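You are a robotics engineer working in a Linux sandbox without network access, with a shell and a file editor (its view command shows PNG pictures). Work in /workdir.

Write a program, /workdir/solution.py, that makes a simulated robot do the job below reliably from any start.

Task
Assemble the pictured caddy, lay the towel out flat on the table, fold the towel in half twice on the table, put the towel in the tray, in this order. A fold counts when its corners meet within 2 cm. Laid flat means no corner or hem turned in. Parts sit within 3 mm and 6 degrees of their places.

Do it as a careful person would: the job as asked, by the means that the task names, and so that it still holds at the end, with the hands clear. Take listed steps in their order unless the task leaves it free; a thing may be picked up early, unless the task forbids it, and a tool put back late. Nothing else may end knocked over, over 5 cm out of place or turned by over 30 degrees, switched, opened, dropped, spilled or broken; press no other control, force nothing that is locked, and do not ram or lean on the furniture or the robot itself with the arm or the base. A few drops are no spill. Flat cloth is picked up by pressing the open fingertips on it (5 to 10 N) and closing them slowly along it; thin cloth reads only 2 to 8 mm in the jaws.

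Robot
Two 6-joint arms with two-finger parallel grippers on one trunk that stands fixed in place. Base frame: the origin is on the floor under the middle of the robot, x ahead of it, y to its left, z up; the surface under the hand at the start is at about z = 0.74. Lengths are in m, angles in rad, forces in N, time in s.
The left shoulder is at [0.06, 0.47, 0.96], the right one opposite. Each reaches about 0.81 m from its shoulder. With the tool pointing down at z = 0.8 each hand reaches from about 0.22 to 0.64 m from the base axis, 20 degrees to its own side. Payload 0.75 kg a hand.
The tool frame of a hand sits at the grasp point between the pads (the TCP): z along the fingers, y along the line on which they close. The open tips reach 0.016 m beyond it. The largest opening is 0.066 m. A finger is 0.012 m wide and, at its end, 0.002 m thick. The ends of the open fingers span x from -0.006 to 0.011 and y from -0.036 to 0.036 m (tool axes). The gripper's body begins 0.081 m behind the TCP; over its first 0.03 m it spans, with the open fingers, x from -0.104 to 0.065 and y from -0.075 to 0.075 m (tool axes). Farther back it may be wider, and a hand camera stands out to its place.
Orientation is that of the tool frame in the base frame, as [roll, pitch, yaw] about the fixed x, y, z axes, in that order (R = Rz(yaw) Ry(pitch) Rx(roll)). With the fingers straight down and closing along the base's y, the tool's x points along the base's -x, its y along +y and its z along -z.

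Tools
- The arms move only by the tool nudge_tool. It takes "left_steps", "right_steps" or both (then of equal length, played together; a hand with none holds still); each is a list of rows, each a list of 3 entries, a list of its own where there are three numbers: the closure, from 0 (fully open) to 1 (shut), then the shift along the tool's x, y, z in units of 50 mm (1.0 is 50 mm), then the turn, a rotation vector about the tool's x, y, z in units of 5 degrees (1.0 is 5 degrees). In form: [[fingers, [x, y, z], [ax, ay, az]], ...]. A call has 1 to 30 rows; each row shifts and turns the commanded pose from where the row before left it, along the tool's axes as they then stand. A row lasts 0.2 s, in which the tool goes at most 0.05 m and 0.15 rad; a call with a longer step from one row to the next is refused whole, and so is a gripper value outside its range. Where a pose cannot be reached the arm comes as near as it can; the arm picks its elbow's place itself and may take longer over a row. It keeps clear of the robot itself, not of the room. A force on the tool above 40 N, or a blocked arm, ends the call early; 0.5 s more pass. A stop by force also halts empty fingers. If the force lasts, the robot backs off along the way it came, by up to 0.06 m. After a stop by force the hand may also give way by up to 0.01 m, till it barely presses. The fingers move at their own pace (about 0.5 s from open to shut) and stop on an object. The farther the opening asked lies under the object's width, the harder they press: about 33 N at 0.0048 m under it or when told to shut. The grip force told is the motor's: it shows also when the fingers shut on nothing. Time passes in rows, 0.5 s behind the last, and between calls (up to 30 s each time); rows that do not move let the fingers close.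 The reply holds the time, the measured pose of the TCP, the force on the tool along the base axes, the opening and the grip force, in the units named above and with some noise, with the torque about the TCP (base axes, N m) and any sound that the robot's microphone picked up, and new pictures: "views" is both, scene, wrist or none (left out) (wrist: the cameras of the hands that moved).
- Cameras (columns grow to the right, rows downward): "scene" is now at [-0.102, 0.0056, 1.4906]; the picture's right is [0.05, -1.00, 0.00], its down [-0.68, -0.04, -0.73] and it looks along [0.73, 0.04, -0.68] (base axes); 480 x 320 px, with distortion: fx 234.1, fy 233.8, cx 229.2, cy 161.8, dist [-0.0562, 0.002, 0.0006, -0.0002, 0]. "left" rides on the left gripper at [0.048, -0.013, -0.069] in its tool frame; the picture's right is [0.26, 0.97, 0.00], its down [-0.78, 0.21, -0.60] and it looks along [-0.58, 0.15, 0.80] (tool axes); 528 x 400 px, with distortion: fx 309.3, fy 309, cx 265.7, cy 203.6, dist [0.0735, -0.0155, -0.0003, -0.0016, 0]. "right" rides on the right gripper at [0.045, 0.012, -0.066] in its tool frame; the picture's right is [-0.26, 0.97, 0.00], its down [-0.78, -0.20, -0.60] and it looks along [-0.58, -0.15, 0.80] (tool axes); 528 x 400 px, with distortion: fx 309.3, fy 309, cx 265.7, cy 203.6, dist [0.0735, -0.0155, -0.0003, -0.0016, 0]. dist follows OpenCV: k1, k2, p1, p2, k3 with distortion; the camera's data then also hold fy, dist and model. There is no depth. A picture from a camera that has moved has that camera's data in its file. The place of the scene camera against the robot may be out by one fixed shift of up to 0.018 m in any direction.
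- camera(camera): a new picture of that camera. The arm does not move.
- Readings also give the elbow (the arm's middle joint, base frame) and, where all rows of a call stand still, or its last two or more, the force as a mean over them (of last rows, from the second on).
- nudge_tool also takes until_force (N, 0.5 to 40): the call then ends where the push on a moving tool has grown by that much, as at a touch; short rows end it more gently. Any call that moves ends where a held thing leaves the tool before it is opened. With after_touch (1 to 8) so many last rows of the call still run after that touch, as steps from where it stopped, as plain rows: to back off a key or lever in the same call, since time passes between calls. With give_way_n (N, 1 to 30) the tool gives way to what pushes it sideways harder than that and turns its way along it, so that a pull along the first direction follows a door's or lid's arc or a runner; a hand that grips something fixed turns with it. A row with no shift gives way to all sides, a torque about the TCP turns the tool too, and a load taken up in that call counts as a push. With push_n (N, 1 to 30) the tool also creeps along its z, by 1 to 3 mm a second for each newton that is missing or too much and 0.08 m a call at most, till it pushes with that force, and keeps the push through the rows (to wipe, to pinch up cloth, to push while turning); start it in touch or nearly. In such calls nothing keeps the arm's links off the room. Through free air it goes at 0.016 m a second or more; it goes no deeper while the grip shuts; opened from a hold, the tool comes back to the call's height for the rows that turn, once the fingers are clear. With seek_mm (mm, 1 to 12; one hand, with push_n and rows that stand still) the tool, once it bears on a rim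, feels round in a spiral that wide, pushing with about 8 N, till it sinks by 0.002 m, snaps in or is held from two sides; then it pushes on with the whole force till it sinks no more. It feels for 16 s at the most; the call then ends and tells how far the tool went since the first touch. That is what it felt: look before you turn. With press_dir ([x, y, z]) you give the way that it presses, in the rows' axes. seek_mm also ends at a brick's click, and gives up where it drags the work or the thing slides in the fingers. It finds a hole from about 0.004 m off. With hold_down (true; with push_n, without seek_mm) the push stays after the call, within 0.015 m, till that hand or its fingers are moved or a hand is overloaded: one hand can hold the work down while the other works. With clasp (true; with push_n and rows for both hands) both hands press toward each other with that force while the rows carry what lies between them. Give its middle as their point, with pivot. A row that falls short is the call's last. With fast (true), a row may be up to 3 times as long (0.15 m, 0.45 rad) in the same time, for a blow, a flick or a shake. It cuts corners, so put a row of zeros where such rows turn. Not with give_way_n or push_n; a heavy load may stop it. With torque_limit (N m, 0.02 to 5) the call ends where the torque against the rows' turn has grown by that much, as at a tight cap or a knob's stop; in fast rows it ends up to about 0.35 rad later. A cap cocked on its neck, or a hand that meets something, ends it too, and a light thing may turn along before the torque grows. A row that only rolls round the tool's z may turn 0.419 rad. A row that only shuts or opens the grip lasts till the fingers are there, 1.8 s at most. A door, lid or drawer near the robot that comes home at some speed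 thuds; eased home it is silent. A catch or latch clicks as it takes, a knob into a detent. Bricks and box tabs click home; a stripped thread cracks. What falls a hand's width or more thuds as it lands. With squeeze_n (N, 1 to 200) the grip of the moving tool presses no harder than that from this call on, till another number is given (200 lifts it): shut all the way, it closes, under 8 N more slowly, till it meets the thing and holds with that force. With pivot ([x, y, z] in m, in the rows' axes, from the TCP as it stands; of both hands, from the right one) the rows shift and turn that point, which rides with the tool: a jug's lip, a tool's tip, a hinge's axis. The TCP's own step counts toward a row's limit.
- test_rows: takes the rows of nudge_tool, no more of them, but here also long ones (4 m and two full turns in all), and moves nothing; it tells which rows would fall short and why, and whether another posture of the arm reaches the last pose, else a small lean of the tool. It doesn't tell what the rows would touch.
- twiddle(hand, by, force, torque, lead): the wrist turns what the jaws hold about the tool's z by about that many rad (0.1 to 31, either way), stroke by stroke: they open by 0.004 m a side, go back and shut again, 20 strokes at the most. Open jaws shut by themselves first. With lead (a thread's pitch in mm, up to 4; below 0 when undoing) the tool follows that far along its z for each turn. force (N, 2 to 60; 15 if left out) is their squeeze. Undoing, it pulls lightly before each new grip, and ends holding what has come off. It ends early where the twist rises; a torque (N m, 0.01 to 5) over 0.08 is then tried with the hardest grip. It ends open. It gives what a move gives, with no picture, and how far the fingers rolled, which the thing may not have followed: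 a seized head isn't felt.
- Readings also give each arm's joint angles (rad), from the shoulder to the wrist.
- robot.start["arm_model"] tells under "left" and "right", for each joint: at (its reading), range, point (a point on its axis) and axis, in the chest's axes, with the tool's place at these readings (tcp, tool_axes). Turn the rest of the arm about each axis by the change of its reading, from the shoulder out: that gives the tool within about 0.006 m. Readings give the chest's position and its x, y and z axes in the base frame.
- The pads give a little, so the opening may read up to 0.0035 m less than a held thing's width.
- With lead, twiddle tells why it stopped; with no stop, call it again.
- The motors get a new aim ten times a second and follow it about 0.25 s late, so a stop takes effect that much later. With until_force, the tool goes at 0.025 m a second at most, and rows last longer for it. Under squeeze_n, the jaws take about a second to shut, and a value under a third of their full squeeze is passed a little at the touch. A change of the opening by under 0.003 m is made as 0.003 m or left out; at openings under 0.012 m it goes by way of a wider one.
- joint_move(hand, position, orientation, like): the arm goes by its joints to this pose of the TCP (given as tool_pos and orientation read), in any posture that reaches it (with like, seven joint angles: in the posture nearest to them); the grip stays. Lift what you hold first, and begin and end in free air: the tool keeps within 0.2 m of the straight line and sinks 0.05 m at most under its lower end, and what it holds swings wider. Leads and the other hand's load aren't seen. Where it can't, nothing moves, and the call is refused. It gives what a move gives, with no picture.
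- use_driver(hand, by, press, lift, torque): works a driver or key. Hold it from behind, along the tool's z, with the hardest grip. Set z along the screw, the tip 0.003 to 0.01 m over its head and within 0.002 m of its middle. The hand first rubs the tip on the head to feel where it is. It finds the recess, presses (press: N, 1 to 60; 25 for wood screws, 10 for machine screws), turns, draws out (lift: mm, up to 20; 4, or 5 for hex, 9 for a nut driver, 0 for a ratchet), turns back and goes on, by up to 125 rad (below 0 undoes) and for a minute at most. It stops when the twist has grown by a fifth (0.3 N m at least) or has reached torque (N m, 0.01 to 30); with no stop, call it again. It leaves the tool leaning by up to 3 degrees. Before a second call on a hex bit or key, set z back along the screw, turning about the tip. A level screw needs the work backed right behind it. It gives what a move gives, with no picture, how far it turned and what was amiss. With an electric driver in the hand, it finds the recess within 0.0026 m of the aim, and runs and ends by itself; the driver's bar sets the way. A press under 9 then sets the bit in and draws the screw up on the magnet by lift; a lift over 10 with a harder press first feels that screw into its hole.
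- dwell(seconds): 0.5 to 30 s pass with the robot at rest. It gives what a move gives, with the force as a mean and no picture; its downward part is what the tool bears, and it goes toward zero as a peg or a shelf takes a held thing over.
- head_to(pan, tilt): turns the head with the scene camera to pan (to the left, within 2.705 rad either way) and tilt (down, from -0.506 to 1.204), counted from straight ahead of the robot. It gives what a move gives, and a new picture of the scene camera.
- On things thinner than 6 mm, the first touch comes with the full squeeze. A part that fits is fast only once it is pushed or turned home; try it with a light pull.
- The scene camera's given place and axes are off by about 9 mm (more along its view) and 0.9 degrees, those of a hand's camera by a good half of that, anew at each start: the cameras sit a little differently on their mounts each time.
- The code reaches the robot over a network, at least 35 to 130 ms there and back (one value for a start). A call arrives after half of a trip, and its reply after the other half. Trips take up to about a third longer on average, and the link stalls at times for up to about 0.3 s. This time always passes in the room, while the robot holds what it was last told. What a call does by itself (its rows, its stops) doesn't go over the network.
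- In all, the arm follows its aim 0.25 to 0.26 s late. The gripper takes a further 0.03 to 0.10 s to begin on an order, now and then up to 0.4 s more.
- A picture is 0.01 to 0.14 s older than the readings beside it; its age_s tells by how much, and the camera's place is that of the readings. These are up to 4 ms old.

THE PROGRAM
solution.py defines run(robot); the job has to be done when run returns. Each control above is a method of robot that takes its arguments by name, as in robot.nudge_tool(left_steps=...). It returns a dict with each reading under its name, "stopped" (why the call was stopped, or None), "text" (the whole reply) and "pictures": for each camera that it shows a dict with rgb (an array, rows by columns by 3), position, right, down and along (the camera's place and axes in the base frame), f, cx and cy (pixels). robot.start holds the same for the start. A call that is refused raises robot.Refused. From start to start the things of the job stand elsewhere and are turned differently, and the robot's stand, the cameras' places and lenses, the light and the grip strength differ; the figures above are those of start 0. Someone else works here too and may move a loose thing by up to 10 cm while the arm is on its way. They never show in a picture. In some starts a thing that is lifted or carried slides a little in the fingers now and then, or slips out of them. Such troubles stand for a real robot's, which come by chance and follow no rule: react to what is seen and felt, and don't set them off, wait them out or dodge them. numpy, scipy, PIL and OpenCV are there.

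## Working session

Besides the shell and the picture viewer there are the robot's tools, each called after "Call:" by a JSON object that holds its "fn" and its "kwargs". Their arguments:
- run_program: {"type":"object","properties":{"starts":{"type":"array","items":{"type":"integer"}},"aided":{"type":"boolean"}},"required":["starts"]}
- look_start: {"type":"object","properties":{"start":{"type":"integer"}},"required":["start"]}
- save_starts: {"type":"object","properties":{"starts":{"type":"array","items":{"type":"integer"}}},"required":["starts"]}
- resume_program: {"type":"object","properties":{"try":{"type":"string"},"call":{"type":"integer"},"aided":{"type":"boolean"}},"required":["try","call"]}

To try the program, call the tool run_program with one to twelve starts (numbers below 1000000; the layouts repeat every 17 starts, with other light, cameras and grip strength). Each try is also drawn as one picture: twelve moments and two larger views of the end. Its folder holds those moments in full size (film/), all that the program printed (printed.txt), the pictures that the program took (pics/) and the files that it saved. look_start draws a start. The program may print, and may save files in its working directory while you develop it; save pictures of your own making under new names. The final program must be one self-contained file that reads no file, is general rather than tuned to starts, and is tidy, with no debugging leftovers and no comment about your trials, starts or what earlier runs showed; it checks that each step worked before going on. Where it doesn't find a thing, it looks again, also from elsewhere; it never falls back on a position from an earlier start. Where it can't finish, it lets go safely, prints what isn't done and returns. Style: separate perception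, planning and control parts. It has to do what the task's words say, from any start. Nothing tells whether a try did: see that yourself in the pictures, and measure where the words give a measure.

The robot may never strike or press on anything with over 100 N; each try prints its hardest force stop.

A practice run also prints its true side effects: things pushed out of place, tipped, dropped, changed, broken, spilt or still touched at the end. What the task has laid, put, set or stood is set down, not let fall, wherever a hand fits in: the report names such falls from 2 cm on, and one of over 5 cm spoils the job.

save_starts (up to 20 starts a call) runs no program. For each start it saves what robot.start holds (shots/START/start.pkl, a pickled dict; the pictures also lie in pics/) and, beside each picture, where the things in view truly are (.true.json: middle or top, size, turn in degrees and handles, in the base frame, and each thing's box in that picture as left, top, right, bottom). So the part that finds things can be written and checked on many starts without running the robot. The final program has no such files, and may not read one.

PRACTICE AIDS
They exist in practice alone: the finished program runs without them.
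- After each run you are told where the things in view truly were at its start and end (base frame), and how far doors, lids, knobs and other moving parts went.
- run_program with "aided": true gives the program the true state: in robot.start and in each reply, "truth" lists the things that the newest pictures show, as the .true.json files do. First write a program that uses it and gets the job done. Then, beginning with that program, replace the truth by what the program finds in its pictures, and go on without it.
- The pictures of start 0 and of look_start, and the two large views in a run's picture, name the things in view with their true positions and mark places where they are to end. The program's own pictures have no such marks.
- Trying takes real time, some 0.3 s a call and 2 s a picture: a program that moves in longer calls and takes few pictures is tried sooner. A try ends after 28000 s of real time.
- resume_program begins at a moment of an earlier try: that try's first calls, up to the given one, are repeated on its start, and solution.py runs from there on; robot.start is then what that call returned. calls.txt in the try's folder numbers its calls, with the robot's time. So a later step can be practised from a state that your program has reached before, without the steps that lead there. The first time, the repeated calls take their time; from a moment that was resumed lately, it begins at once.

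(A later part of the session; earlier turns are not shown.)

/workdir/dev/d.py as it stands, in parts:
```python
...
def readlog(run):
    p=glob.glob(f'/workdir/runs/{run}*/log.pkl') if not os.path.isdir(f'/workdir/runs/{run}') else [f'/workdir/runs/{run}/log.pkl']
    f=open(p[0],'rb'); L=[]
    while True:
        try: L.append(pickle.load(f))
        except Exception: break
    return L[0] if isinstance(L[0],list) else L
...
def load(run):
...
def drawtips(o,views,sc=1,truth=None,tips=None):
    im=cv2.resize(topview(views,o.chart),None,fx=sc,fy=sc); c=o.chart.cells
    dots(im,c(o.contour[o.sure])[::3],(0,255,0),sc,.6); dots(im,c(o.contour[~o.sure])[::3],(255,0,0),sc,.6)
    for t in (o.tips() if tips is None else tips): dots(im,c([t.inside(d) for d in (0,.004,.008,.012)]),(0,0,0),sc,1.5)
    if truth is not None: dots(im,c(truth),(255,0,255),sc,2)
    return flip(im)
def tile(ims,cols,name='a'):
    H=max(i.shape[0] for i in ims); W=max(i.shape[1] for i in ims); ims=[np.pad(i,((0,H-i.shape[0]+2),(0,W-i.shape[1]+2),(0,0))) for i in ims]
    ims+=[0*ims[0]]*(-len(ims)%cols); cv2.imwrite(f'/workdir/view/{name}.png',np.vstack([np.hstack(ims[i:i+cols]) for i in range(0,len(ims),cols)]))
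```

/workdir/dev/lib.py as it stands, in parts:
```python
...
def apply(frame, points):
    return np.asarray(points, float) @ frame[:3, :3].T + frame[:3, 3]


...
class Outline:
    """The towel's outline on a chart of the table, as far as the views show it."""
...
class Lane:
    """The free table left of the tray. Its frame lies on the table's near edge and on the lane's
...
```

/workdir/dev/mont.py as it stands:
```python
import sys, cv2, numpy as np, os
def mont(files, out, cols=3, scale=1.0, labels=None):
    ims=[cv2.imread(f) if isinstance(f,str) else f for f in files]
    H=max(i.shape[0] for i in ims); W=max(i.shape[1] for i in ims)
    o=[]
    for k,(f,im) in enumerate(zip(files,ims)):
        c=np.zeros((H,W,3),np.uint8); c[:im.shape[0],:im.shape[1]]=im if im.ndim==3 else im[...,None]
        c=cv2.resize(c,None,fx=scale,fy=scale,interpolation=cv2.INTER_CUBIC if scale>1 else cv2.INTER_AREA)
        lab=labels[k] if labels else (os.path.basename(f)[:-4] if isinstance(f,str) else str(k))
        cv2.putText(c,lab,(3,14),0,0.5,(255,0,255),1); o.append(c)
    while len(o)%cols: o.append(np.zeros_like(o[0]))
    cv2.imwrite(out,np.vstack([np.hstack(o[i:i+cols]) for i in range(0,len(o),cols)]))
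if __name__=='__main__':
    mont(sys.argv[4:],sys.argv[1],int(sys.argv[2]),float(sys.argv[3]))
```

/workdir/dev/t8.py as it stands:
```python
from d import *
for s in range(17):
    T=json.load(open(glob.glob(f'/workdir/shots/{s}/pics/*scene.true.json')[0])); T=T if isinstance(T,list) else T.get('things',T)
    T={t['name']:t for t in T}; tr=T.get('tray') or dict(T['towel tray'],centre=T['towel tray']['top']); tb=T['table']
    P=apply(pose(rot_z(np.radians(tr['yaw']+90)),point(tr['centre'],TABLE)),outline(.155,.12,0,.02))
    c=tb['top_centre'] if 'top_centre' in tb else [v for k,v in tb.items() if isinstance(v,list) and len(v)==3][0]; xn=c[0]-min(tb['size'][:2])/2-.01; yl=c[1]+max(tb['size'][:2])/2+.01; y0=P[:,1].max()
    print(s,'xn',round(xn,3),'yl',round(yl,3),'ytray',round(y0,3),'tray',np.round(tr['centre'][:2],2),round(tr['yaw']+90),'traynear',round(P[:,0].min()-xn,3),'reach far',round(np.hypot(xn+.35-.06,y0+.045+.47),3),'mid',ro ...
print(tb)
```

```bash
cd /workdir/dev && cat wrap.py tw.py ex.py exp/w3.py d.py build.py sub.py n.sh t15.py t12.py t13.py t14.py t10.py t7.py
```

```text
import pickle, time, traceback, os
np.set_printoptions(precision=4,suppress=True,linewidth=200)
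def note(*a):
    with open('notes.txt','a') as f: print(*a,file=f)
class Log:
    def __init__(s,robot):
        s.r=robot; s.Refused=robot.Refused; s.start=robot.start; s.n=0; s.truth={}; s.f=open('log.pkl','wb'); s.put('start',{},robot.start)
    def put(s,n,k,r):
        pickle.dump((n,k,r),s.f); s.f.flush()
        for t in r.get('truth',[]): s.truth[t['name']]=t
    def __getattr__(s,n):
        def f(**k):
            t=time.time(); r=getattr(s.r,n)(**k); r['wall']=time.time()-t; s.n+=1; s.put(n,k,r)
            if r.get('stopped'): note('  stop #',s.n,r['stopped'][:70])
            return r
        return f
def guarded(fn):
    def run(robot):
        cv2.setNumThreads(1); t=time.time()
        try: fn(Log(robot))
        except Exception as e: note(traceback.format_exc()); print('EXC',repr(e)[:100])
        note('wall',round(time.time()-t),'cpu',round(time.process_time()))
    return run
def unknowns_of(rig): return rig.left.model.unknowns+rig.right.model.unknowns+[rig.camera.mount]
def save_state(w,key):
    rig=w.rig; pickle.dump(([u.value for u in unknowns_of(rig)],[b.pose() for b in (w.tray,w.near_edge,w.left_edge)],w.toMine,rig.camera.seat,rig.camera.wood),open(key,'wb'))
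def load_state(w,key):
    rig=w.rig; vals,poses,w.toMine,rig.camera.seat,rig.camera.wood=pickle.load(open(key,'rb'))
    for u,v in zip(unknowns_of(rig),vals): u.value[:]=v
    w.tray,w.near_edge,w.left_edge=[Body(s,p) for s,p in zip((TRAY,TABLE_EDGE,TABLE_EDGE),poses)]
def setup(robot,fresh=False):
    global W
    num=os.getcwd().split('start')[-1]; key='/workdir/dev/cache/h%s.pkl'%num; k0='/workdir/dev/cache/start_%s.pkl'%num; now=robot.start
    if now['t']>0: robot.start=pickle.load(open(k0,'rb'))
    else: pickle.dump(now,open(k0,'wb'))
    rig=Rig(robot); W=w=Workplace(rig); rig.reading.update(now); w.number=int(num)
    for a in (rig.left,rig.right): a.opening=0. if a.read('gripper_force')>3 or a.width<.001 else min(a.width+.0003,OPENING)
    if os.path.exists(key) and not fresh:
        if now['t']==0: rig.aim_head(); w.rest(rig.left,rig.right)
        load_state(w,key)
    else:
        w.calibrate(); note('cal',[round(b.support,2) for b in (w.tray,w.near_edge,w.left_edge)])
        R=rot_z(w.near_edge.yaw-np.pi); w.toMine=np.eye(4); t=robot.truth.get('tray') or robot.truth.get('towel tray')
        if t: w.toMine=pose(R,w.tray.place-R@point(t.get('centre') or t['top'],TABLE))
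        save_state(w,key)
    return rig,w
def corners(w,tag='',look=True):
    if 'towel' not in w.rig.robot.truth: return note(tag,'#',w.rig.robot.n)
    if look: w.rig.look()
    t=w.rig.robot.truth['towel']; c=apply(w.toMine,t['own_corners'])
    note(tag,'#',w.rig.robot.n,'t',round(w.rig.reading['t']),((c-[0,0,TABLE])*1000).round().astype(int).tolist(),'open',t.get('lies_open'),'top',t['top_z'])
    return c
def after(owner,name,fn):
    old=owner[name] if isinstance(owner,dict) else getattr(owner,name)
    def new(*a,**k):
        r=old(*a,**k); fn(r,*a,**k); return r
    if isinstance(owner,dict): owner[name]=new
    else: setattr(owner,name,new)
mm=lambda x:np.round(np.array(x)*1000).astype(int).tolist()
def truec(): return apply(W.toMine,W.rig.robot.truth['towel']['own_corners']) if 'towel' in W.rig.robot.truth else np.zeros((4,3))
def _pinched(r,rig,poses,op):
    rig.look(); c=truec()
    for a,T in poses.items():
        d=c-a.tips; k=np.linalg.norm(d,axis=1).argmin()
        note('  pinch #',rig.robot.n,a.side[0],'at',mm(fingertips(T)[:2]),'axis',round(np.degrees(bearing(T[:3,1]))),'lean',round(np.degrees(np.arccos(min(1,-T[2,2])))),'w',a.width,'corner',k,mm(d[k]))
after(globals(),'pinch',_pinched)
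after(Sheet,'__init__',lambda r,s,o:o.area>.035 and note('  sheet',mm(s.sides),'yaw',round(np.degrees(s.yaw)),'flaw',mm(s.flaw),'blunt',mm([t.bluntness for t in s.tips]),'ang',[round(np.degrees(t.angle)) for t in s.tips],'area',round(o.area/TOWEL_LENGTH/TOWEL_WIDTH,2)))
after(globals(),'uppermost_peak',lambda r,*a:note('  left peak on top #',W.rig.robot.n,r))
after(TowelHands,'survey',lambda r,s:corners(W,'survey',False))
after(Spreading,'trail',lambda r,s:(corners(W,'trail',False),note('  tail',mm(s.lane.local(r[0].place)),'dist',mm(length(r[0].place-s.left.tips[:2])),'angle',round(np.degrees(r[0].angle)))))
after(Spreading,'lay_diagonal',lambda r,s,m:(corners(W,'diagonal',False),note('  peak',mm(r[0].place),round(np.degrees(r[0].angle)))))
after(Spreading,'free_corner',lambda r,s,o:note('  free',mm(r[0].place),round(np.degrees(r[0].angle)),round(r[0].roughness*1000,1)))
def report(f): note('RETRY #',W.rig.robot.n,f,'<-',' '.join(x.name for x in traceback.extract_tb(f.__traceback__) if x.name!='new'))

after(Spreading,'take_long_hem',lambda r,s:note('  span',mm(r)))
def tc(w): w.rig.look(); return apply(w.toMine,w.rig.robot.truth['towel']['own_corners'])
def slide(rig,moves,z,press=0,speed=.04):
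    ms=[]; P={}
    for a,(p,q,ax) in moves.items():
        P[a]=T=pinch_pose(a.model,[(cost,p,way) for cost,way in swerves(ax,1.2)],TABLE+z)
        ms.append(a.plan().goto(shifted(T,.04*UP),opening=0.0).line(T,.05).wait(1,press=press).wait(1))
    rig.play(*ms)
    note('   down',[(mm(a.tips-[0,0,TABLE]),float(a.read('mean force')[2])) for a in moves])
    rig.play(*[a.plan().line(shifted(P[a],point(q-p,0)),speed) for a,(p,q,ax) in moves.items()])
    note('   end',[(mm(a.tips-[0,0,TABLE]),float(a.read('ft_force')[2])) for a in moves])
    rig.play(*[a.plan().wait(1,press=0).shift(.06*UP,opening=.03) for a in moves])
def peek(a,target,off,roll=None):
    for r in ([roll] if roll is not None else [0,.5,-.5,1,-1,1.5,-1.5,2,-2]):
        T=gaze(a.camera.pose(),target+off,target,r)
        if comfortable(a.model.solve(T)): return a.rig.play(a.plan().goto(T,opening=a.opening and OPENING),look=True)[0]
    note('no peek')
ROUNDS=6
def _noted(s,*v):
    c=truec(); out=[]
    for a in s.arms:
        k=np.linalg.norm(c-a.tips,axis=1).argmin(); out.append(mm(c[k]-a.tips))
    note('  standing/insets/moved #',s.rig.robot.n,[mm(x) for x in v],'true',out,mm(c[:,:2]))
Folding.noted=_noted
_fc=Folding.far_corners
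def far_corners(s,views,guesses):
    c=tc(W); lying=c[c[:,2]<TABLE+.035]; tr=np.array([lying[np.linalg.norm(lying-g,axis=1).argmin(),:2] for g in guesses])
    try: r=_fc(s,views,guesses); note('  far #',s.rig.robot.n,'err',mm(r-tr),'guess err',mm(np.array(guesses)[:,:2]-tr))
    except Failure as f: note('  far #',s.rig.robot.n,f,'guess err',mm(np.array(guesses)[:,:2]-tr)); r=tr
    return tr if len(lying)==2 and s.span>.3 else r
Folding.far_corners=far_corners
@guarded
def run(robot):
    rig,w=setup(robot); S=Spreading(w); F=Folding(w); note('lane',mm(S.lane.frame[:2,3]))
    sheet=S.lay_flat(); note('FLAT')
    F.fold(sheet,1); sheet=Sheet(F.survey()); note('HALF')
    F.turn_strip(sheet); sheet=Sheet(F.survey()); note('TURNED')
    F.fold(sheet,2); sheet=Sheet(F.survey()); note('QUARTER')
    F.turn_packet(sheet); sheet=Sheet(F.survey()); note('TURNED2')
    F.put_in_tray(sheet); w.rest(rig.left,rig.right); corners(w,'tray')
from lib import *
import pickle,glob,json,time,os,sys
from mont import mont
np.set_printoptions(precision=3,suppress=True,linewidth=200)
def readlog(run):
    p=glob.glob(f'/workdir/runs/{run}*/log.pkl') if not os.path.isdir(f'/workdir/runs/{run}') else [f'/workdir/runs/{run}/log.pkl']
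    f=open(p[0],'rb'); L=[]
    while True:
        try: L.append(pickle.load(f))
        except Exception: break
    return L[0] if isinstance(L[0],list) else L
class Rb: pass
def load(run):
    L=readlog(run); r=Rb(); r.start=L[0][2]; num=glob.glob(f'/workdir/runs/{run}*')[0].split('start')[-1]; k0=f'/workdir/dev/cache/start_{num}.pkl'
    if r.start['t']>0: r.start=pickle.load(open(k0 if os.path.exists(k0) else f'/workdir/shots/{num}/start.pkl','rb'))
    rig=Rig(r); w=rig.w=Workplace(rig)
    if os.path.exists(f'/workdir/dev/cache/h{num}.pkl') and int(run[:3])>19:
        vals,poses,w.toMine,rig.camera.seat,rig.camera.wood=pickle.load(open(f'/workdir/dev/cache/h{num}.pkl','rb'))
    else: vals,poses,w.toMine=pickle.load(open(f'/workdir/dev/cache/{num}.pkl','rb'))
    for u,v in zip(rig.left.model.unknowns+rig.right.model.unknowns+[rig.camera.mount],vals): u.value[:]=v
    w.tray,w.near_edge,w.left_edge=[Body(s,p) for s,p in zip((TRAY,TABLE_EDGE,TABLE_EDGE),poses)]
    V={'scene':[],'left':[],'right':[]}; T={}
    for i,(n,k,rep) in enumerate(L):
        rig.reading.update(rep); T={**T,**{t['name']:t for t in rep.get('truth',[])}}
        for c,p in rep.get('pictures',{}).items():
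            v=View(rig.camera,p) if c=='scene' else getattr(rig,c).view(p); v.call=i; v.truth=T; V[c].append(v)
    return rig,V,T
def bgr(v,sc=1,mask=False):
    im=np.ascontiguousarray(v.rgb[...,::-1]).copy()
    if mask: im[~v.clear]=im[~v.clear]//2+np.uint8([70,0,0])
    return cv2.resize(im,None,fx=sc,fy=sc,interpolation=cv2.INTER_CUBIC)
def dots(im,uv,col=(0,0,255),sc=1,r=1.):
    for u in uv:
        if abs(u).max()<3000: cv2.circle(im,tuple(np.round(((u+.5)*sc-.5)*16).astype(int)),int(r*16),col,-1,cv2.LINE_AA,4)
    return im
def show(v,matches,sc=1,mask=True):
    im=bgr(v,sc,mask)
    for e in matches:
        if e.view is v and len(e.points):
            ok=(abs(e.residuals())<1.3)&(e.weights>0); uv=v.camera.project(apply(e.relative(),e.points))
            dots(im,uv[ok],(0,200,0),sc); dots(im,uv[~ok],(0,0,255),sc)
    return im
def tpose(t,off=0):
    return pose(rot_z(np.radians(t['yaw'])+off),point(t['centre'],t['foot_top_z'][0]))
def crop(v,P,half,sc):
    u=v.project(np.array(P,float)); M=np.float32([[sc,0,(half-u[0]+.5)*sc-.5],[0,sc,(half-u[1]+.5)*sc-.5]])
    return cv2.warpAffine(bgr(v),M,(int(2*half*sc),)*2,flags=cv2.INTER_CUBIC),lambda uv:uv@M[:,:2].T+M[:,2]
def bestviews(views,P,n,r=.03):
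    sc=[]
    for v in views:
        uv=v.project(np.array(P)+circle(r,0)); sc.append(lookup(v.clear,uv).mean()**4/length(v.eye()-P))
    return [views[i] for i in np.argsort(sc)[::-1][:n]]
class Replay:
    class Refused(Exception): pass
    def __init__(s,run): s.L=readlog(run); s.start=s.L[0][2]; s.i=0; s.n=0; s.truth={t['name']:t for r in s.L for t in r[2].get('truth',[])}
    def __getattr__(s,n):
        def f(**k):
            s.i+=1
            assert s.L[s.i][0]==n,(s.i,n,s.L[s.i][0])
            while n=='nudge_tool' and 'views' in k and not s.L[s.i][2].get('pictures'): s.i+=1
            return s.L[s.i][2]
        return f

def topview(views,chart,z=.742):
    return np.uint8(np.dstack([chart.merge(views,[v.smooth[...,c] for v in views],z)[0] for c in (2,1,0)]))
def flip(im): return np.ascontiguousarray(im[::-1,::-1])
def drawtips(o,views,sc=1,truth=None,tips=None):
    im=cv2.resize(topview(views,o.chart),None,fx=sc,fy=sc); c=o.chart.cells
    dots(im,c(o.contour[o.sure])[::3],(0,255,0),sc,.6); dots(im,c(o.contour[~o.sure])[::3],(255,0,0),sc,.6)
    for t in (o.tips() if tips is None else tips): dots(im,c([t.inside(d) for d in (0,.004,.008,.012)]),(0,0,0),sc,1.5)
    if truth is not None: dots(im,c(truth),(255,0,255),sc,2)
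    return flip(im)
def tile(ims,cols,name='a'):
    H=max(i.shape[0] for i in ims); W=max(i.shape[1] for i in ims); ims=[np.pad(i,((0,H-i.shape[0]+2),(0,W-i.shape[1]+2),(0,0))) for i in ims]
    ims+=[0*ims[0]]*(-len(ims)%cols); cv2.imwrite(f'/workdir/view/{name}.png',np.vstack([np.hstack(ims[i:i+cols]) for i in range(0,len(ims),cols)]))
# build.py final  -> solution.py from src/ ; build.py NAME -> library + dev/exp/NAME.py (dev wrapper)
import sys,glob
src=[open(f).read().strip('\n') for f in sorted(glob.glob('/workdir/src/*.py'))]
lib='\n\n\n'.join(src)+'\n'
open('/workdir/dev/lib.py','w').write(lib)
if len(sys.argv)>1:
    if sys.argv[1]=='final': open('/workdir/solution.py','w').write(lib)
    else:
        open('/workdir/solution.py','w').write(lib+'\n\n'+open('/workdir/dev/wrap.py').read()+'\n'+open('/workdir/dev/tw.py').read()+'\n'+open('/workdir/dev/ex.py').read()+'\n'+open(f'/workdir/dev/exp/{sys.argv[1]}.py').read())
def sub(f,a,b,n=1):
    f='/workdir/'+f; s=open(f).read(); assert s.count(a)>=1,(f,a); open(f,'w').write(s.replace(a,b) if n==0 else s.replace(a,b,n))
def cut(f,a,b,new):
    "replaces from the start of a up to (not including) b; b=None: to the end"
    f='/workdir/'+f; s=open(f).read(); i=s.index(a); j=len(s) if b is None else s.index(b,i+1); open(f,'w').write(s[:i]+new+s[j:])
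#!/bin/bash
# n.sh RUN [grep pattern]: compact notes
for d in /workdir/runs/$1*; do echo "== $(basename $d)"; grep -v -E '^(Traceback|  File|    |$)' $d/notes.txt | grep -E "${2:-.}" | sed -e 's/0\././g; s/, /,/g; s/corners//; s/  */ /g' | cut -c1-${3:-170}; done
# t15.py RUN starts [from] : all scene pictures at survey/trail/diagonal notes, in order
from d import *
import re
ims=[]
for st in sys.argv[2].split(','):
    n=f'{sys.argv[1]}_start{st}'; L=readlog(n); N=open(f'/workdir/runs/{n}/notes.txt').read()
    for tg,m in re.findall(r'^(%s) # (\d+)'%(sys.argv[3] if len(sys.argv)>3 else 'survey|diagonal|RETRY|tray'),N,re.M):
        k=[i for i in range(int(m)+1) if 'scene' in L[i][2].get('pictures',{})][-1]
        im=np.ascontiguousarray(L[k][2]['pictures']['scene']['rgb'][90:260,50:290,::-1]); cv2.putText(im,f'{st} {tg[:4]} {k}',(2,12),0,.45,(255,0,255))
        if not ims or (ims[-1][20:]!=im[20:]).any(): ims.append(im)
tile(ims,7)
# t12.py RUN regex back...: scene pictures taken at/before the calls of matching notes
from d import *
import re
run,pat=sys.argv[1:3]; cnt=int(sys.argv[3]); lim=int(sys.argv[4]) if len(sys.argv)>4 else 99; ims=[]
for dd in sorted(glob.glob(f'/workdir/runs/{run}*')):
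    n=os.path.basename(dd); L=readlog(n); N=open(dd+'/notes.txt').read()
    for m in re.findall(rf'^.*# (\d+).*$',''.join(l+'\n' for l in N.split('\n') if re.search(pat,l)),re.M)[:lim]:
        ks=[i for i in range(int(m)+1) if 'scene' in L[i][2].get('pictures',{})][-cnt:]
        for k in ks:
            im=np.ascontiguousarray(L[k][2]['pictures']['scene']['rgb'][60:290,30:310,::-1]); cv2.putText(im,n.split('start')[1]+f' #{k}',(2,12),0,.45,(255,0,255)); ims.append(im)
tile(ims,int(sys.argv[5]) if len(sys.argv)>5 else 6)
# t13.py RUN regex n [cols]: the n scene pictures taken from the calls of matching notes on
from d import *
import re
run,pat=sys.argv[1:3]; cnt=int(sys.argv[3]); ims=[]
for dd in sorted(glob.glob(f'/workdir/runs/{run}*')):
    n=os.path.basename(dd); L=readlog(n); N=open(dd+'/notes.txt').read()
    for m in re.findall(rf'^.*?# (\d+).*$',''.join(l+'\n' for l in N.split('\n') if re.search(pat,l)),re.M):
        ks=[i for i in range(int(m),len(L)) if 'scene' in L[i][2].get('pictures',{})][:cnt]
        for k in ks:
            im=np.ascontiguousarray(L[k][2]['pictures']['scene']['rgb'][60:290,30:310,::-1]); cv2.putText(im,n.split('start')[1]+f' #{k}',(2,12),0,.45,(255,0,255)); ims.append(im)
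        ims+=[0*ims[0]]*(cnt-len(ks))
tile(ims,int(sys.argv[4]) if len(sys.argv)>4 else 6)
# t14.py RUN regex [max] [cols] [scale]: last hand picture before the calls of matching notes
from d import *
import re
run,pat=sys.argv[1:3]; ims=[]; sc=float(sys.argv[5]) if len(sys.argv)>5 else .5
for dd in sorted(glob.glob(f'/workdir/runs/{run}*')):
    n=os.path.basename(dd); L=readlog(n); N=open(dd+'/notes.txt').read()
    for l in [l for l in N.split('\n') if re.search(pat,l)][:int(sys.argv[3])]:
        m=int(re.search(r'# (\d+)',l)[1]); side='right' if ' r at' in l else 'left'
        k=[i for i in range(m+1) if side in L[i][2].get('pictures',{})][-1]
        im=cv2.resize(np.ascontiguousarray(L[k][2]['pictures'][side]['rgb'][...,::-1]),None,fx=sc,fy=sc,interpolation=cv2.INTER_AREA); cv2.putText(im,n.split('start')[1]+f' #{k} '+l[l.find('corner')+6:],(2,12),0,.45,(255,0,0)); ims.append(im)
tile(ims,int(sys.argv[4]))
# t10.py RUN from to [scale] [cols]: hand pictures (turned upright) between calls
from d import *
L=readlog(sys.argv[1]); ims=[]; sc=float(sys.argv[4]) if len(sys.argv)>4 else .8
for i in range(int(sys.argv[2]),min(len(L),int(sys.argv[3])+1)):
    for c,p in L[i][2].get('pictures',{}).items():
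        if c!='scene':
            im=cv2.resize(np.ascontiguousarray(p['rgb'][...,::-1]),None,fx=sc,fy=sc,interpolation=cv2.INTER_AREA); cv2.putText(im,f'{i} {c}',(2,12),0,.45,(255,0,255)); ims.append(im)
tile(ims,int(sys.argv[5]) if len(sys.argv)>5 else 4)
from d import *
L=readlog(sys.argv[1])
for i,(n,k,r) in enumerate(L):
    if i<int(sys.argv[2]) or i>int(sys.argv[3]): continue
    print(i,n,{a:(len(b) if isinstance(b,list) else b) for a,b in k.items()}); print('   ',r['text'][:int(sys.argv[4]) if len(sys.argv)>4 else 900].replace('\n',' | '))
```

```bash
cd /workdir/dev && python t8.py; ./n.sh 026_start8 . 200 | tail -22; ./n.sh 026_start1 . 200 | tail -16; python t15.py 026 8,1
```

```text
0 xn 0.245 yl 0.485 ytray -0.061 tray [ 0.47 -0.19] -6 traynear 0.064 reach far 0.702 mid 0.543 L->tray 0.73
1 xn 0.295 yl 0.535 ytray 0.003 tray [ 0.54 -0.14] 13 traynear 0.073 reach far 0.781 mid 0.624 L->tray 0.72
2 xn 0.245 yl 0.485 ytray -0.065 tray [ 0.42 -0.19] 1 traynear 0.023 reach far 0.699 mid 0.54 L->tray 0.71
3 xn 0.245 yl 0.585 ytray 0.065 tray [ 0.47 -0.09] -16 traynear 0.047 reach far 0.789 mid 0.651 L->tray 0.64
4 xn 0.245 yl 0.585 ytray 0.054 tray [ 0.43 -0.08] 7 traynear 0.02 reach far 0.781 mid 0.641 L->tray 0.61
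5 xn 0.295 yl 0.435 ytray -0.114 tray [ 0.54 -0.26] -10 traynear 0.075 reach far 0.709 mid 0.532 L->tray 0.82
6 xn 0.245 yl 0.485 ytray -0.088 tray [ 0.47 -0.21] -1 traynear 0.07 reach far 0.685 mid 0.521 L->tray 0.75
7 xn 0.295 yl 0.485 ytray -0.075 tray [ 0.52 -0.2 ] -3 traynear 0.063 reach far 0.732 mid 0.561 L->tray 0.76
8 xn 0.245 yl 0.535 ytray 0.002 tray [ 0.48 -0.14] 10 traynear 0.061 reach far 0.744 mid 0.596 L->tray 0.69
9 xn 0.245 yl 0.535 ytray 0.007 tray [ 0.45 -0.14] 12 traynear 0.036 reach far 0.747 mid 0.6 L->tray 0.68
10 xn 0.295 yl 0.535 ytray -0.056 tray [ 0.53 -0.18] -1 traynear 0.08 reach far 0.744 mid 0.577 L->tray 0.75
11 xn 0.245 yl 0.485 ytray -0.065 tray [ 0.46 -0.19] 2 traynear 0.055 reach far 0.699 mid 0.539 L->tray 0.72
12 xn 0.245 yl 0.585 ytray 0.003 tray [ 0.44 -0.12] -1 traynear 0.038 reach far 0.745 mid 0.597 L->tray 0.65
13 xn 0.245 yl 0.485 ytray -0.089 tray [ 0.46 -0.22] -3 traynear 0.06 reach far 0.684 mid 0.52 L->tray 0.75
14 xn 0.295 yl 0.535 ytray -0.037 tray [ 0.57 -0.16] 0 traynear 0.116 reach far 0.755 mid 0.591 L->tray 0.75
15 xn 0.245 yl 0.385 ytray -0.16 tray [ 0.5 -0.3] -8 traynear 0.09 reach far 0.642 mid 0.464 L->tray 0.84
16 xn 0.295 yl 0.435 ytray -0.132 tray [ 0.5  -0.27] -7 traynear 0.037 reach far 0.699 mid 0.518 L->tray 0.81
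{'name': 'table', 'top': [0.695, -0.46, 0.74], 'size': [1.77, 0.78], 'yaw': 90.0}
 pinch # 68 l at [297,453] axis 8 lean 1 w .002 corner 3 [-2,-7,20]
 pinch # 68 r at [367,17] axis -172 lean 3 w .0017 corner 0 [0,-8,5]
survey # 76 t 193 [[290,34,1],[615,53,13],[603,517,1],[281,491,19]] open .99 top .759
 sheet [473,335,472,317] yaw 2 flaw 8 blunt [5,6,5,4] ang [107,84,97,93] area 1.03
FLAT
 stop # 80 stopped in row 4 (right hand): the held thing left the tool; the comma
 pinch # 85 l at [294,486] axis 1 lean 1 w .002 corner 3 [-3,-2,24]
 pinch # 85 r at [302,47] axis -179 lean 1 w .002 corner 0 [0,-7,3]
 standing/insets/moved # 87 [[24,19],[-17,17],[-23,-19]] true [[-1,-2,23],[0,-8,3]] [[285,40],[594,52],[581,515],[279,484]]
 far # 91 err [[3,7],[8,-10]] guess err [[-15,-8],[-24,-19]]
survey # 97 t 237 [[472,49,4],[474,49,12],[471,512,1],[469,499,3]] open .51 top .757
 sheet [480,169,468,164] yaw 1 flaw 26 blunt [10,5,5,3] ang [85,88,98,98] area .51
HALF
survey # 108 t 270 [[303,45,4],[304,40,11],[759,138,1],[749,135,3]] open .46 top .781
 sheet [168,461,158,408] yaw 17 flaw 43 blunt [5,6,5,6] ang [97,105,93,92] area .46
TURNED
 pinch # 115 l at [302,190] axis -172 lean 9 w .0027 corner 0 [7,-143,9]
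 pinch # 115 r at [313,51] axis -172 lean 32 w .0017 corner 1 [0,-6,8]
 standing/insets/moved # 117 [[-17,23],[-19,11],[12,-22]] true [[6,-139,12],[-1,-6,8]] [[293,47],[293,37],[743,118],[734,116]]
 far # 121 an edge of the towel is hidden guess err [[-53,135],[-53,-41]]
<run_path>.Failure: a place on the towel is out of reach
wall 1151 cpu 6
 sheet [211,171,230,200] yaw -39 flaw 28 blunt [11,13,7,5] ang [80,58,102,97] area .3
 free [403,241] 90 .8
 pinch # 145 l at [453,265] axis -21 lean 1 w .0022 corner 2 [20,28,-14]
trail # 149 t 442 [[474,-110,1],[512,26,12],[653,73,335],[689,113,149]] open .25 top 1.126
 tail [165,0] dist 220 angle 169
 pinch # 154 r at [469,-50] axis -163 lean 9 w .0022 corner 0 [-10,-51,-6]
diagonal # 157 t 464 [[596,-111,126],[476,-8,1],[566,416,69],[440,272,5]] open .31 top .866
 peak [447,275] 101
 pinch # 166 l at [454,260] axis -14 lean 1 w .0017 corner 3 [-1,0,5]
 span 412
survey # 172 t 504 [[590,-49,1],[532,131,1],[470,430,13],[540,396,3]] open .29 top .782
 sheet [466,36,476,159] yaw 6 flaw 53 blunt [4,7,5,5] ang [113,94,106,77] area .3
 free [549,-50] 92 .9
RETRY # 178 a place on the towel is out of reach <- lay_flat take_diagonal take_tip tip_pinch edge_pinch pinch_pose
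<run_path>.Failure: the towel could not be laid flat
wall 2007 cpu 10
```

View /workdir/view/a.png

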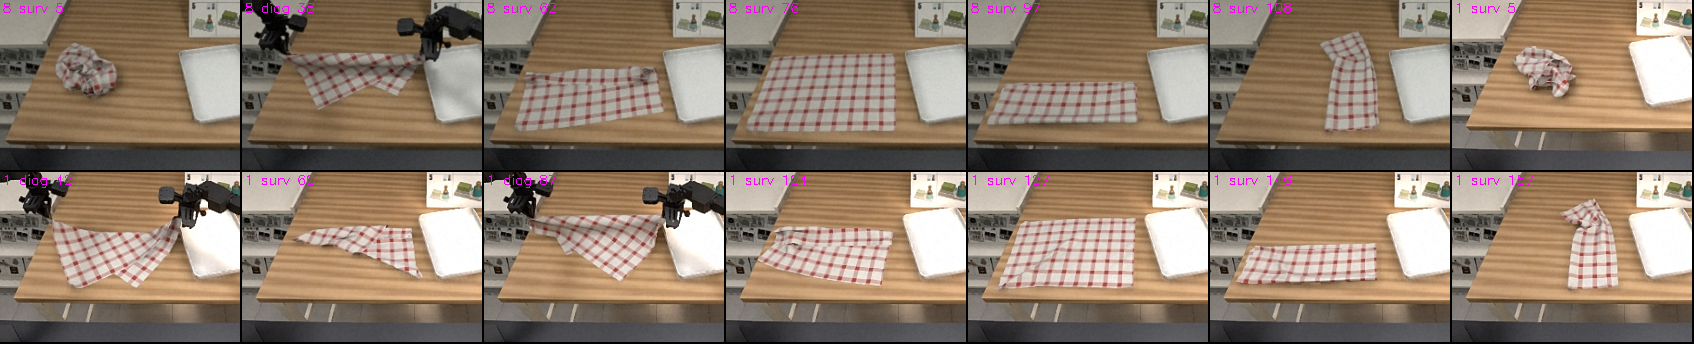

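```bash
cd /workdir/dev && cat > t16.py <<'E'
# t16.py RUN from to [scale] [cols]: scene pictures between calls
from d import *
ims=[]
for run in sys.argv[1].split(','):
  L=readlog(run); sc=float(sys.argv[4]) if len(sys.argv)>4 else 1
  for i in range(int(sys.argv[2]),min(len(L),int(sys.argv[3])+1)):
    p=L[i][2].get('pictures',{}).get('scene')
    if p:
        im=cv2.resize(np.ascontiguousarray(p['rgb'][50:270,70:390,::-1]),None,fx=sc,fy=sc,interpolation=cv2.INTER_CUBIC); cv2.putText(im,f'{i}',(2,12),0,.45,(255,0,255)); ims.append(im)
tile(ims,int(sys.argv[5]) if len(sys.argv)>5 else 5)
E
python t16.py 026_start8 108 125 1.3 4; cp ../view/a.png ../view/b.png; python t15.py 026 5,16; ./n.sh 026_start5 'RETRY|survey|pinch' 150; ./n.sh 026_start16 'RETRY|survey|pinch' 150 | head -20
```

```text
== 026_start5
survey # 5 t 8 [[540,150,4],[432,128,33],[520,178,57],[565,415,1]] open .23 top .81
 pinch # 15 l at [515,403] axis 134 lean 1 w .0018 corner 3 [62,26,-12]
 pinch # 29 l at [471,54] axis -27 lean 1 w .0022 corner 1 [1,16,-10]
 pinch # 39 r at [440,-48] axis -170 lean 1 w .0018 corner 3 [1,1,24]
 pinch # 50 l at [407,231] axis -13 lean 1 w .0018 corner 0 [-2,-2,1]
survey # 56 t 141 [[516,397,3],[342,378,22],[350,-61,1],[522,-50,14]] open .7 top .783
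 pinch # 62 l at [336,373] axis 3 lean 1 w .0022 corner 1 [-3,6,12]
 pinch # 62 r at [354,-46] axis -177 lean 1 w .0014 corner 2 [2,-9,9]
survey # 68 t 178 [[325,430,1],[536,410,20],[527,-37,4],[367,-35,1]] open .79 top .76
 pinch # 74 l at [340,416] axis 3 lean 1 w .0022 corner 0 [-4,7,8]
 pinch # 74 r at [362,-19] axis -177 lean 1 w .0029 corner 3 [1,-4,-8]
survey # 81 t 214 [[325,420,7],[644,401,1],[637,-63,1],[355,-35,1]] open .95 top .758
 pinch # 87 l at [338,405] axis 2 lean 1 w .0022 corner 0 [-4,16,-3]
 pinch # 87 r at [346,-24] axis -178 lean 1 w .0025 corner 3 [1,-1,-10]
survey # 94 t 253 [[321,420,1],[615,390,1],[625,-68,1],[346,-38,1]] open .95 top .772
 pinch # 101 l at [335,403] axis 3 lean 1 w .0025 corner 0 [-4,16,-3]
 pinch # 101 r at [349,-33] axis -177 lean 1 w .0022 corner 3 [1,-1,3]
survey # 108 t 293 [[320,421,1],[614,381,1],[604,-77,1],[324,-44,1]] open .96 top .772
 pinch # 118 l at [333,415] axis 128 lean 1 w .0018 corner 0 [-5,-5,-4]
 pinch # 129 r at [418,-46] axis 170 lean 1 w .0022 corner 2 [-29,7,-12]
RETRY # 132 the towel did not open along its diagonal <- lay_flat take_long_hem lay_diagonal
== 026_start16
survey # 5 t 8 [[518,146,1],[428,87,7],[497,244,44],[517,389,1]] open .24 top .809
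 pinch # 16 l at [523,390] axis 66 lean 1 w .0025 corner 3 [0,-1,1]
 pinch # 26 r at [429,20] axis -157 lean 12 w .0013 corner 1 [-13,-15,-10]
RETRY # 29 the towel did not open along its diagonal <- lay_flat take_long_hem lay_diagonal
survey # 34 t 103 [[511,-77,1],[424,-81,1],[384,370,1],[528,341,1]] open .36 top .785
 pinch # 45 l at [395,359] axis 137 lean 1 w .0017 corner 2 [-6,-5,21]
 pinch # 55 r at [401,-45] axis 179 lean 1 w .0014 corner 0 [-22,11,-13]
RETRY # 58 the towel did not open along its diagonal <- lay_flat take_long_hem lay_diagonal
survey # 63 t 196 [[489,-113,1],[448,-13,1],[515,382,8],[408,296,21]] open .28 top .786
 pinch # 78 l at [493,-82] axis 36 lean 40 w .0022 corner 0 [-7,-16,3]
 pinch # 91 l at [442,108] axis -34 lean 1 w .002 corner 2 [9,16,18]
 pinch # 101 r at [400,-79] axis -135 lean 1 w .0015 corner 0 [2,-2,14]
 pinch # 113 r at [373,53] axis -174 lean 14 w .0021 corner 1 [-1,2,0]
survey # 119 t 355 [[390,-90,1],[534,-40,2],[520,402,2],[370,380,11]] open .7 top .768
 pinch # 125 l at [384,363] axis 2 lean 1 w .0017 corner 3 [-3,7,22]
 pinch # 125 r at [400,-73] axis -178 lean 1 w .0083 corner 0 [-5,-15,3]
RETRY # 126 a move was stopped: stopped in row 8 (right hand): the held thing left the tool; the commanded pose is now the measured one <- lay_flat fl
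survey # 134 t 396 [[453,207,3],[471,74,1],[482,290,1],[607,216,18]] open .3 top .797
 pinch # 145 l at [453,265] axis -21 lean 1 w .0022 corner 2 [20,28,-14]
```

View /workdir/view/b.png

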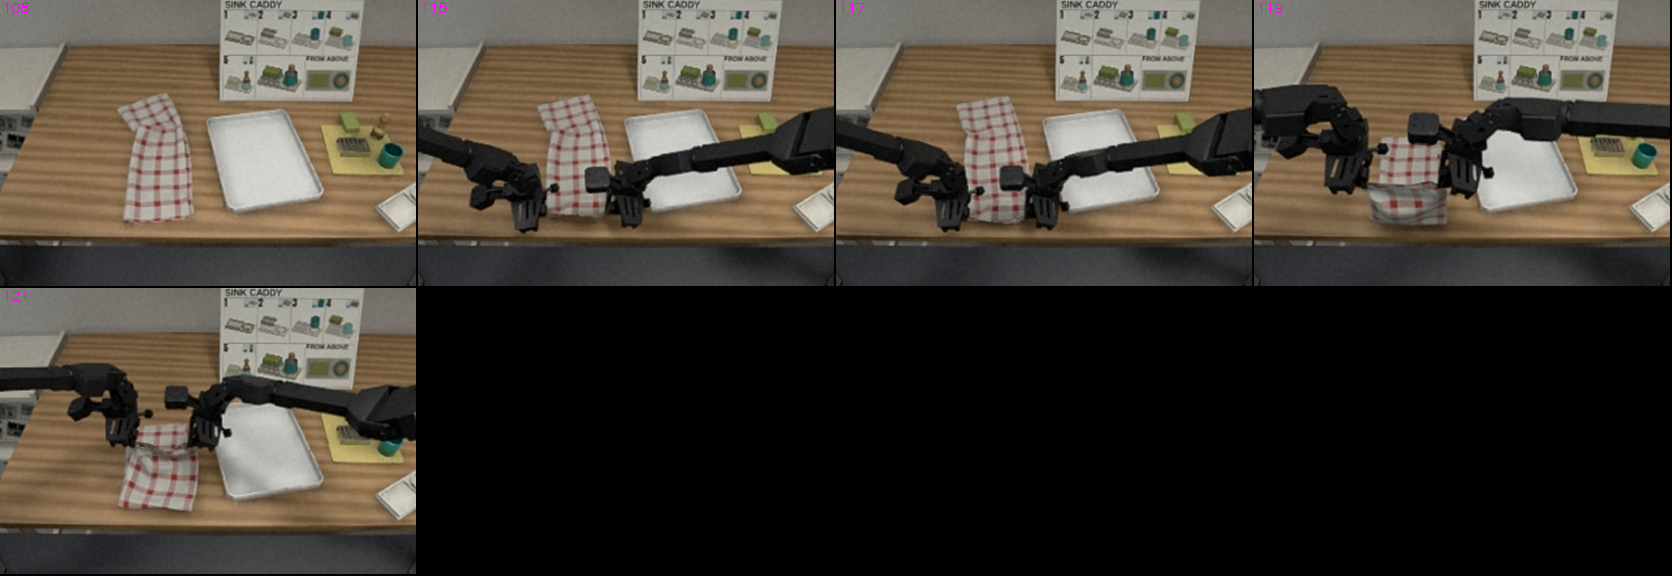

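View /workdir/view/a.png

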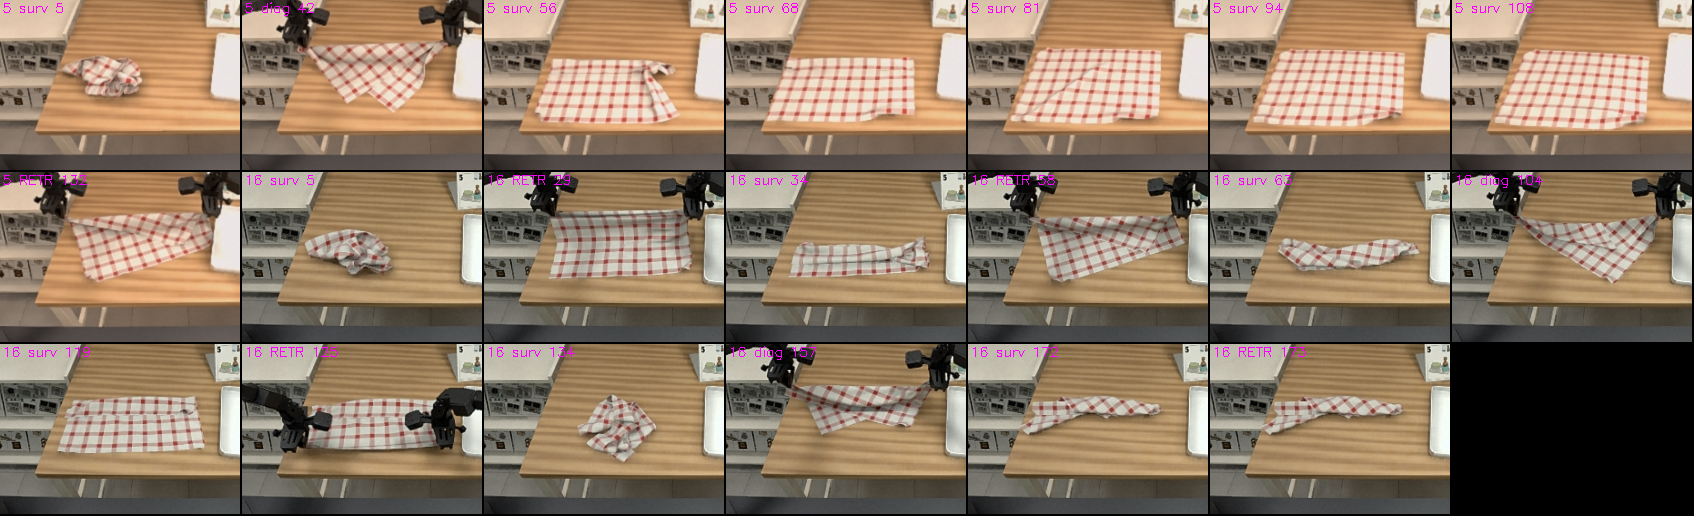

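```bash
cd /workdir/dev && python build.py && cat > t17.py <<'E'
from d import *
ims=[]
for run,calls in (('026_start8',(76,89,91,97,119,121)),('026_start1',(127,138,140,146))):
    rig,V,T=load(run); w=rig.w; lane=Lane(w.near_edge,w.left_edge,w.tray)
    for v in V['scene']:
        if v.call in calls:
            o=Outline([v],lane.chart,w.bare); c=apply(w.toMine,v.truth['towel']['own_corners'])
            im=drawtips(o,[v],1.6,c,tips=[]); im=np.ascontiguousarray(im[230:,:560]); cv2.putText(im,f'{run} {v.call}',(2,12),0,.45,(255,0,255)); ims.append(im)
    print([v.call for v in V['scene']][-14:])
tile(ims,3)
E
python t17.py
```

```text
[55, 62, 68, 76, 85, 87, 89, 91, 97, 108, 115, 117, 119, 121]
[104, 112, 119, 127, 134, 136, 138, 140, 146, 157, 165, 167, 169, 171]
```

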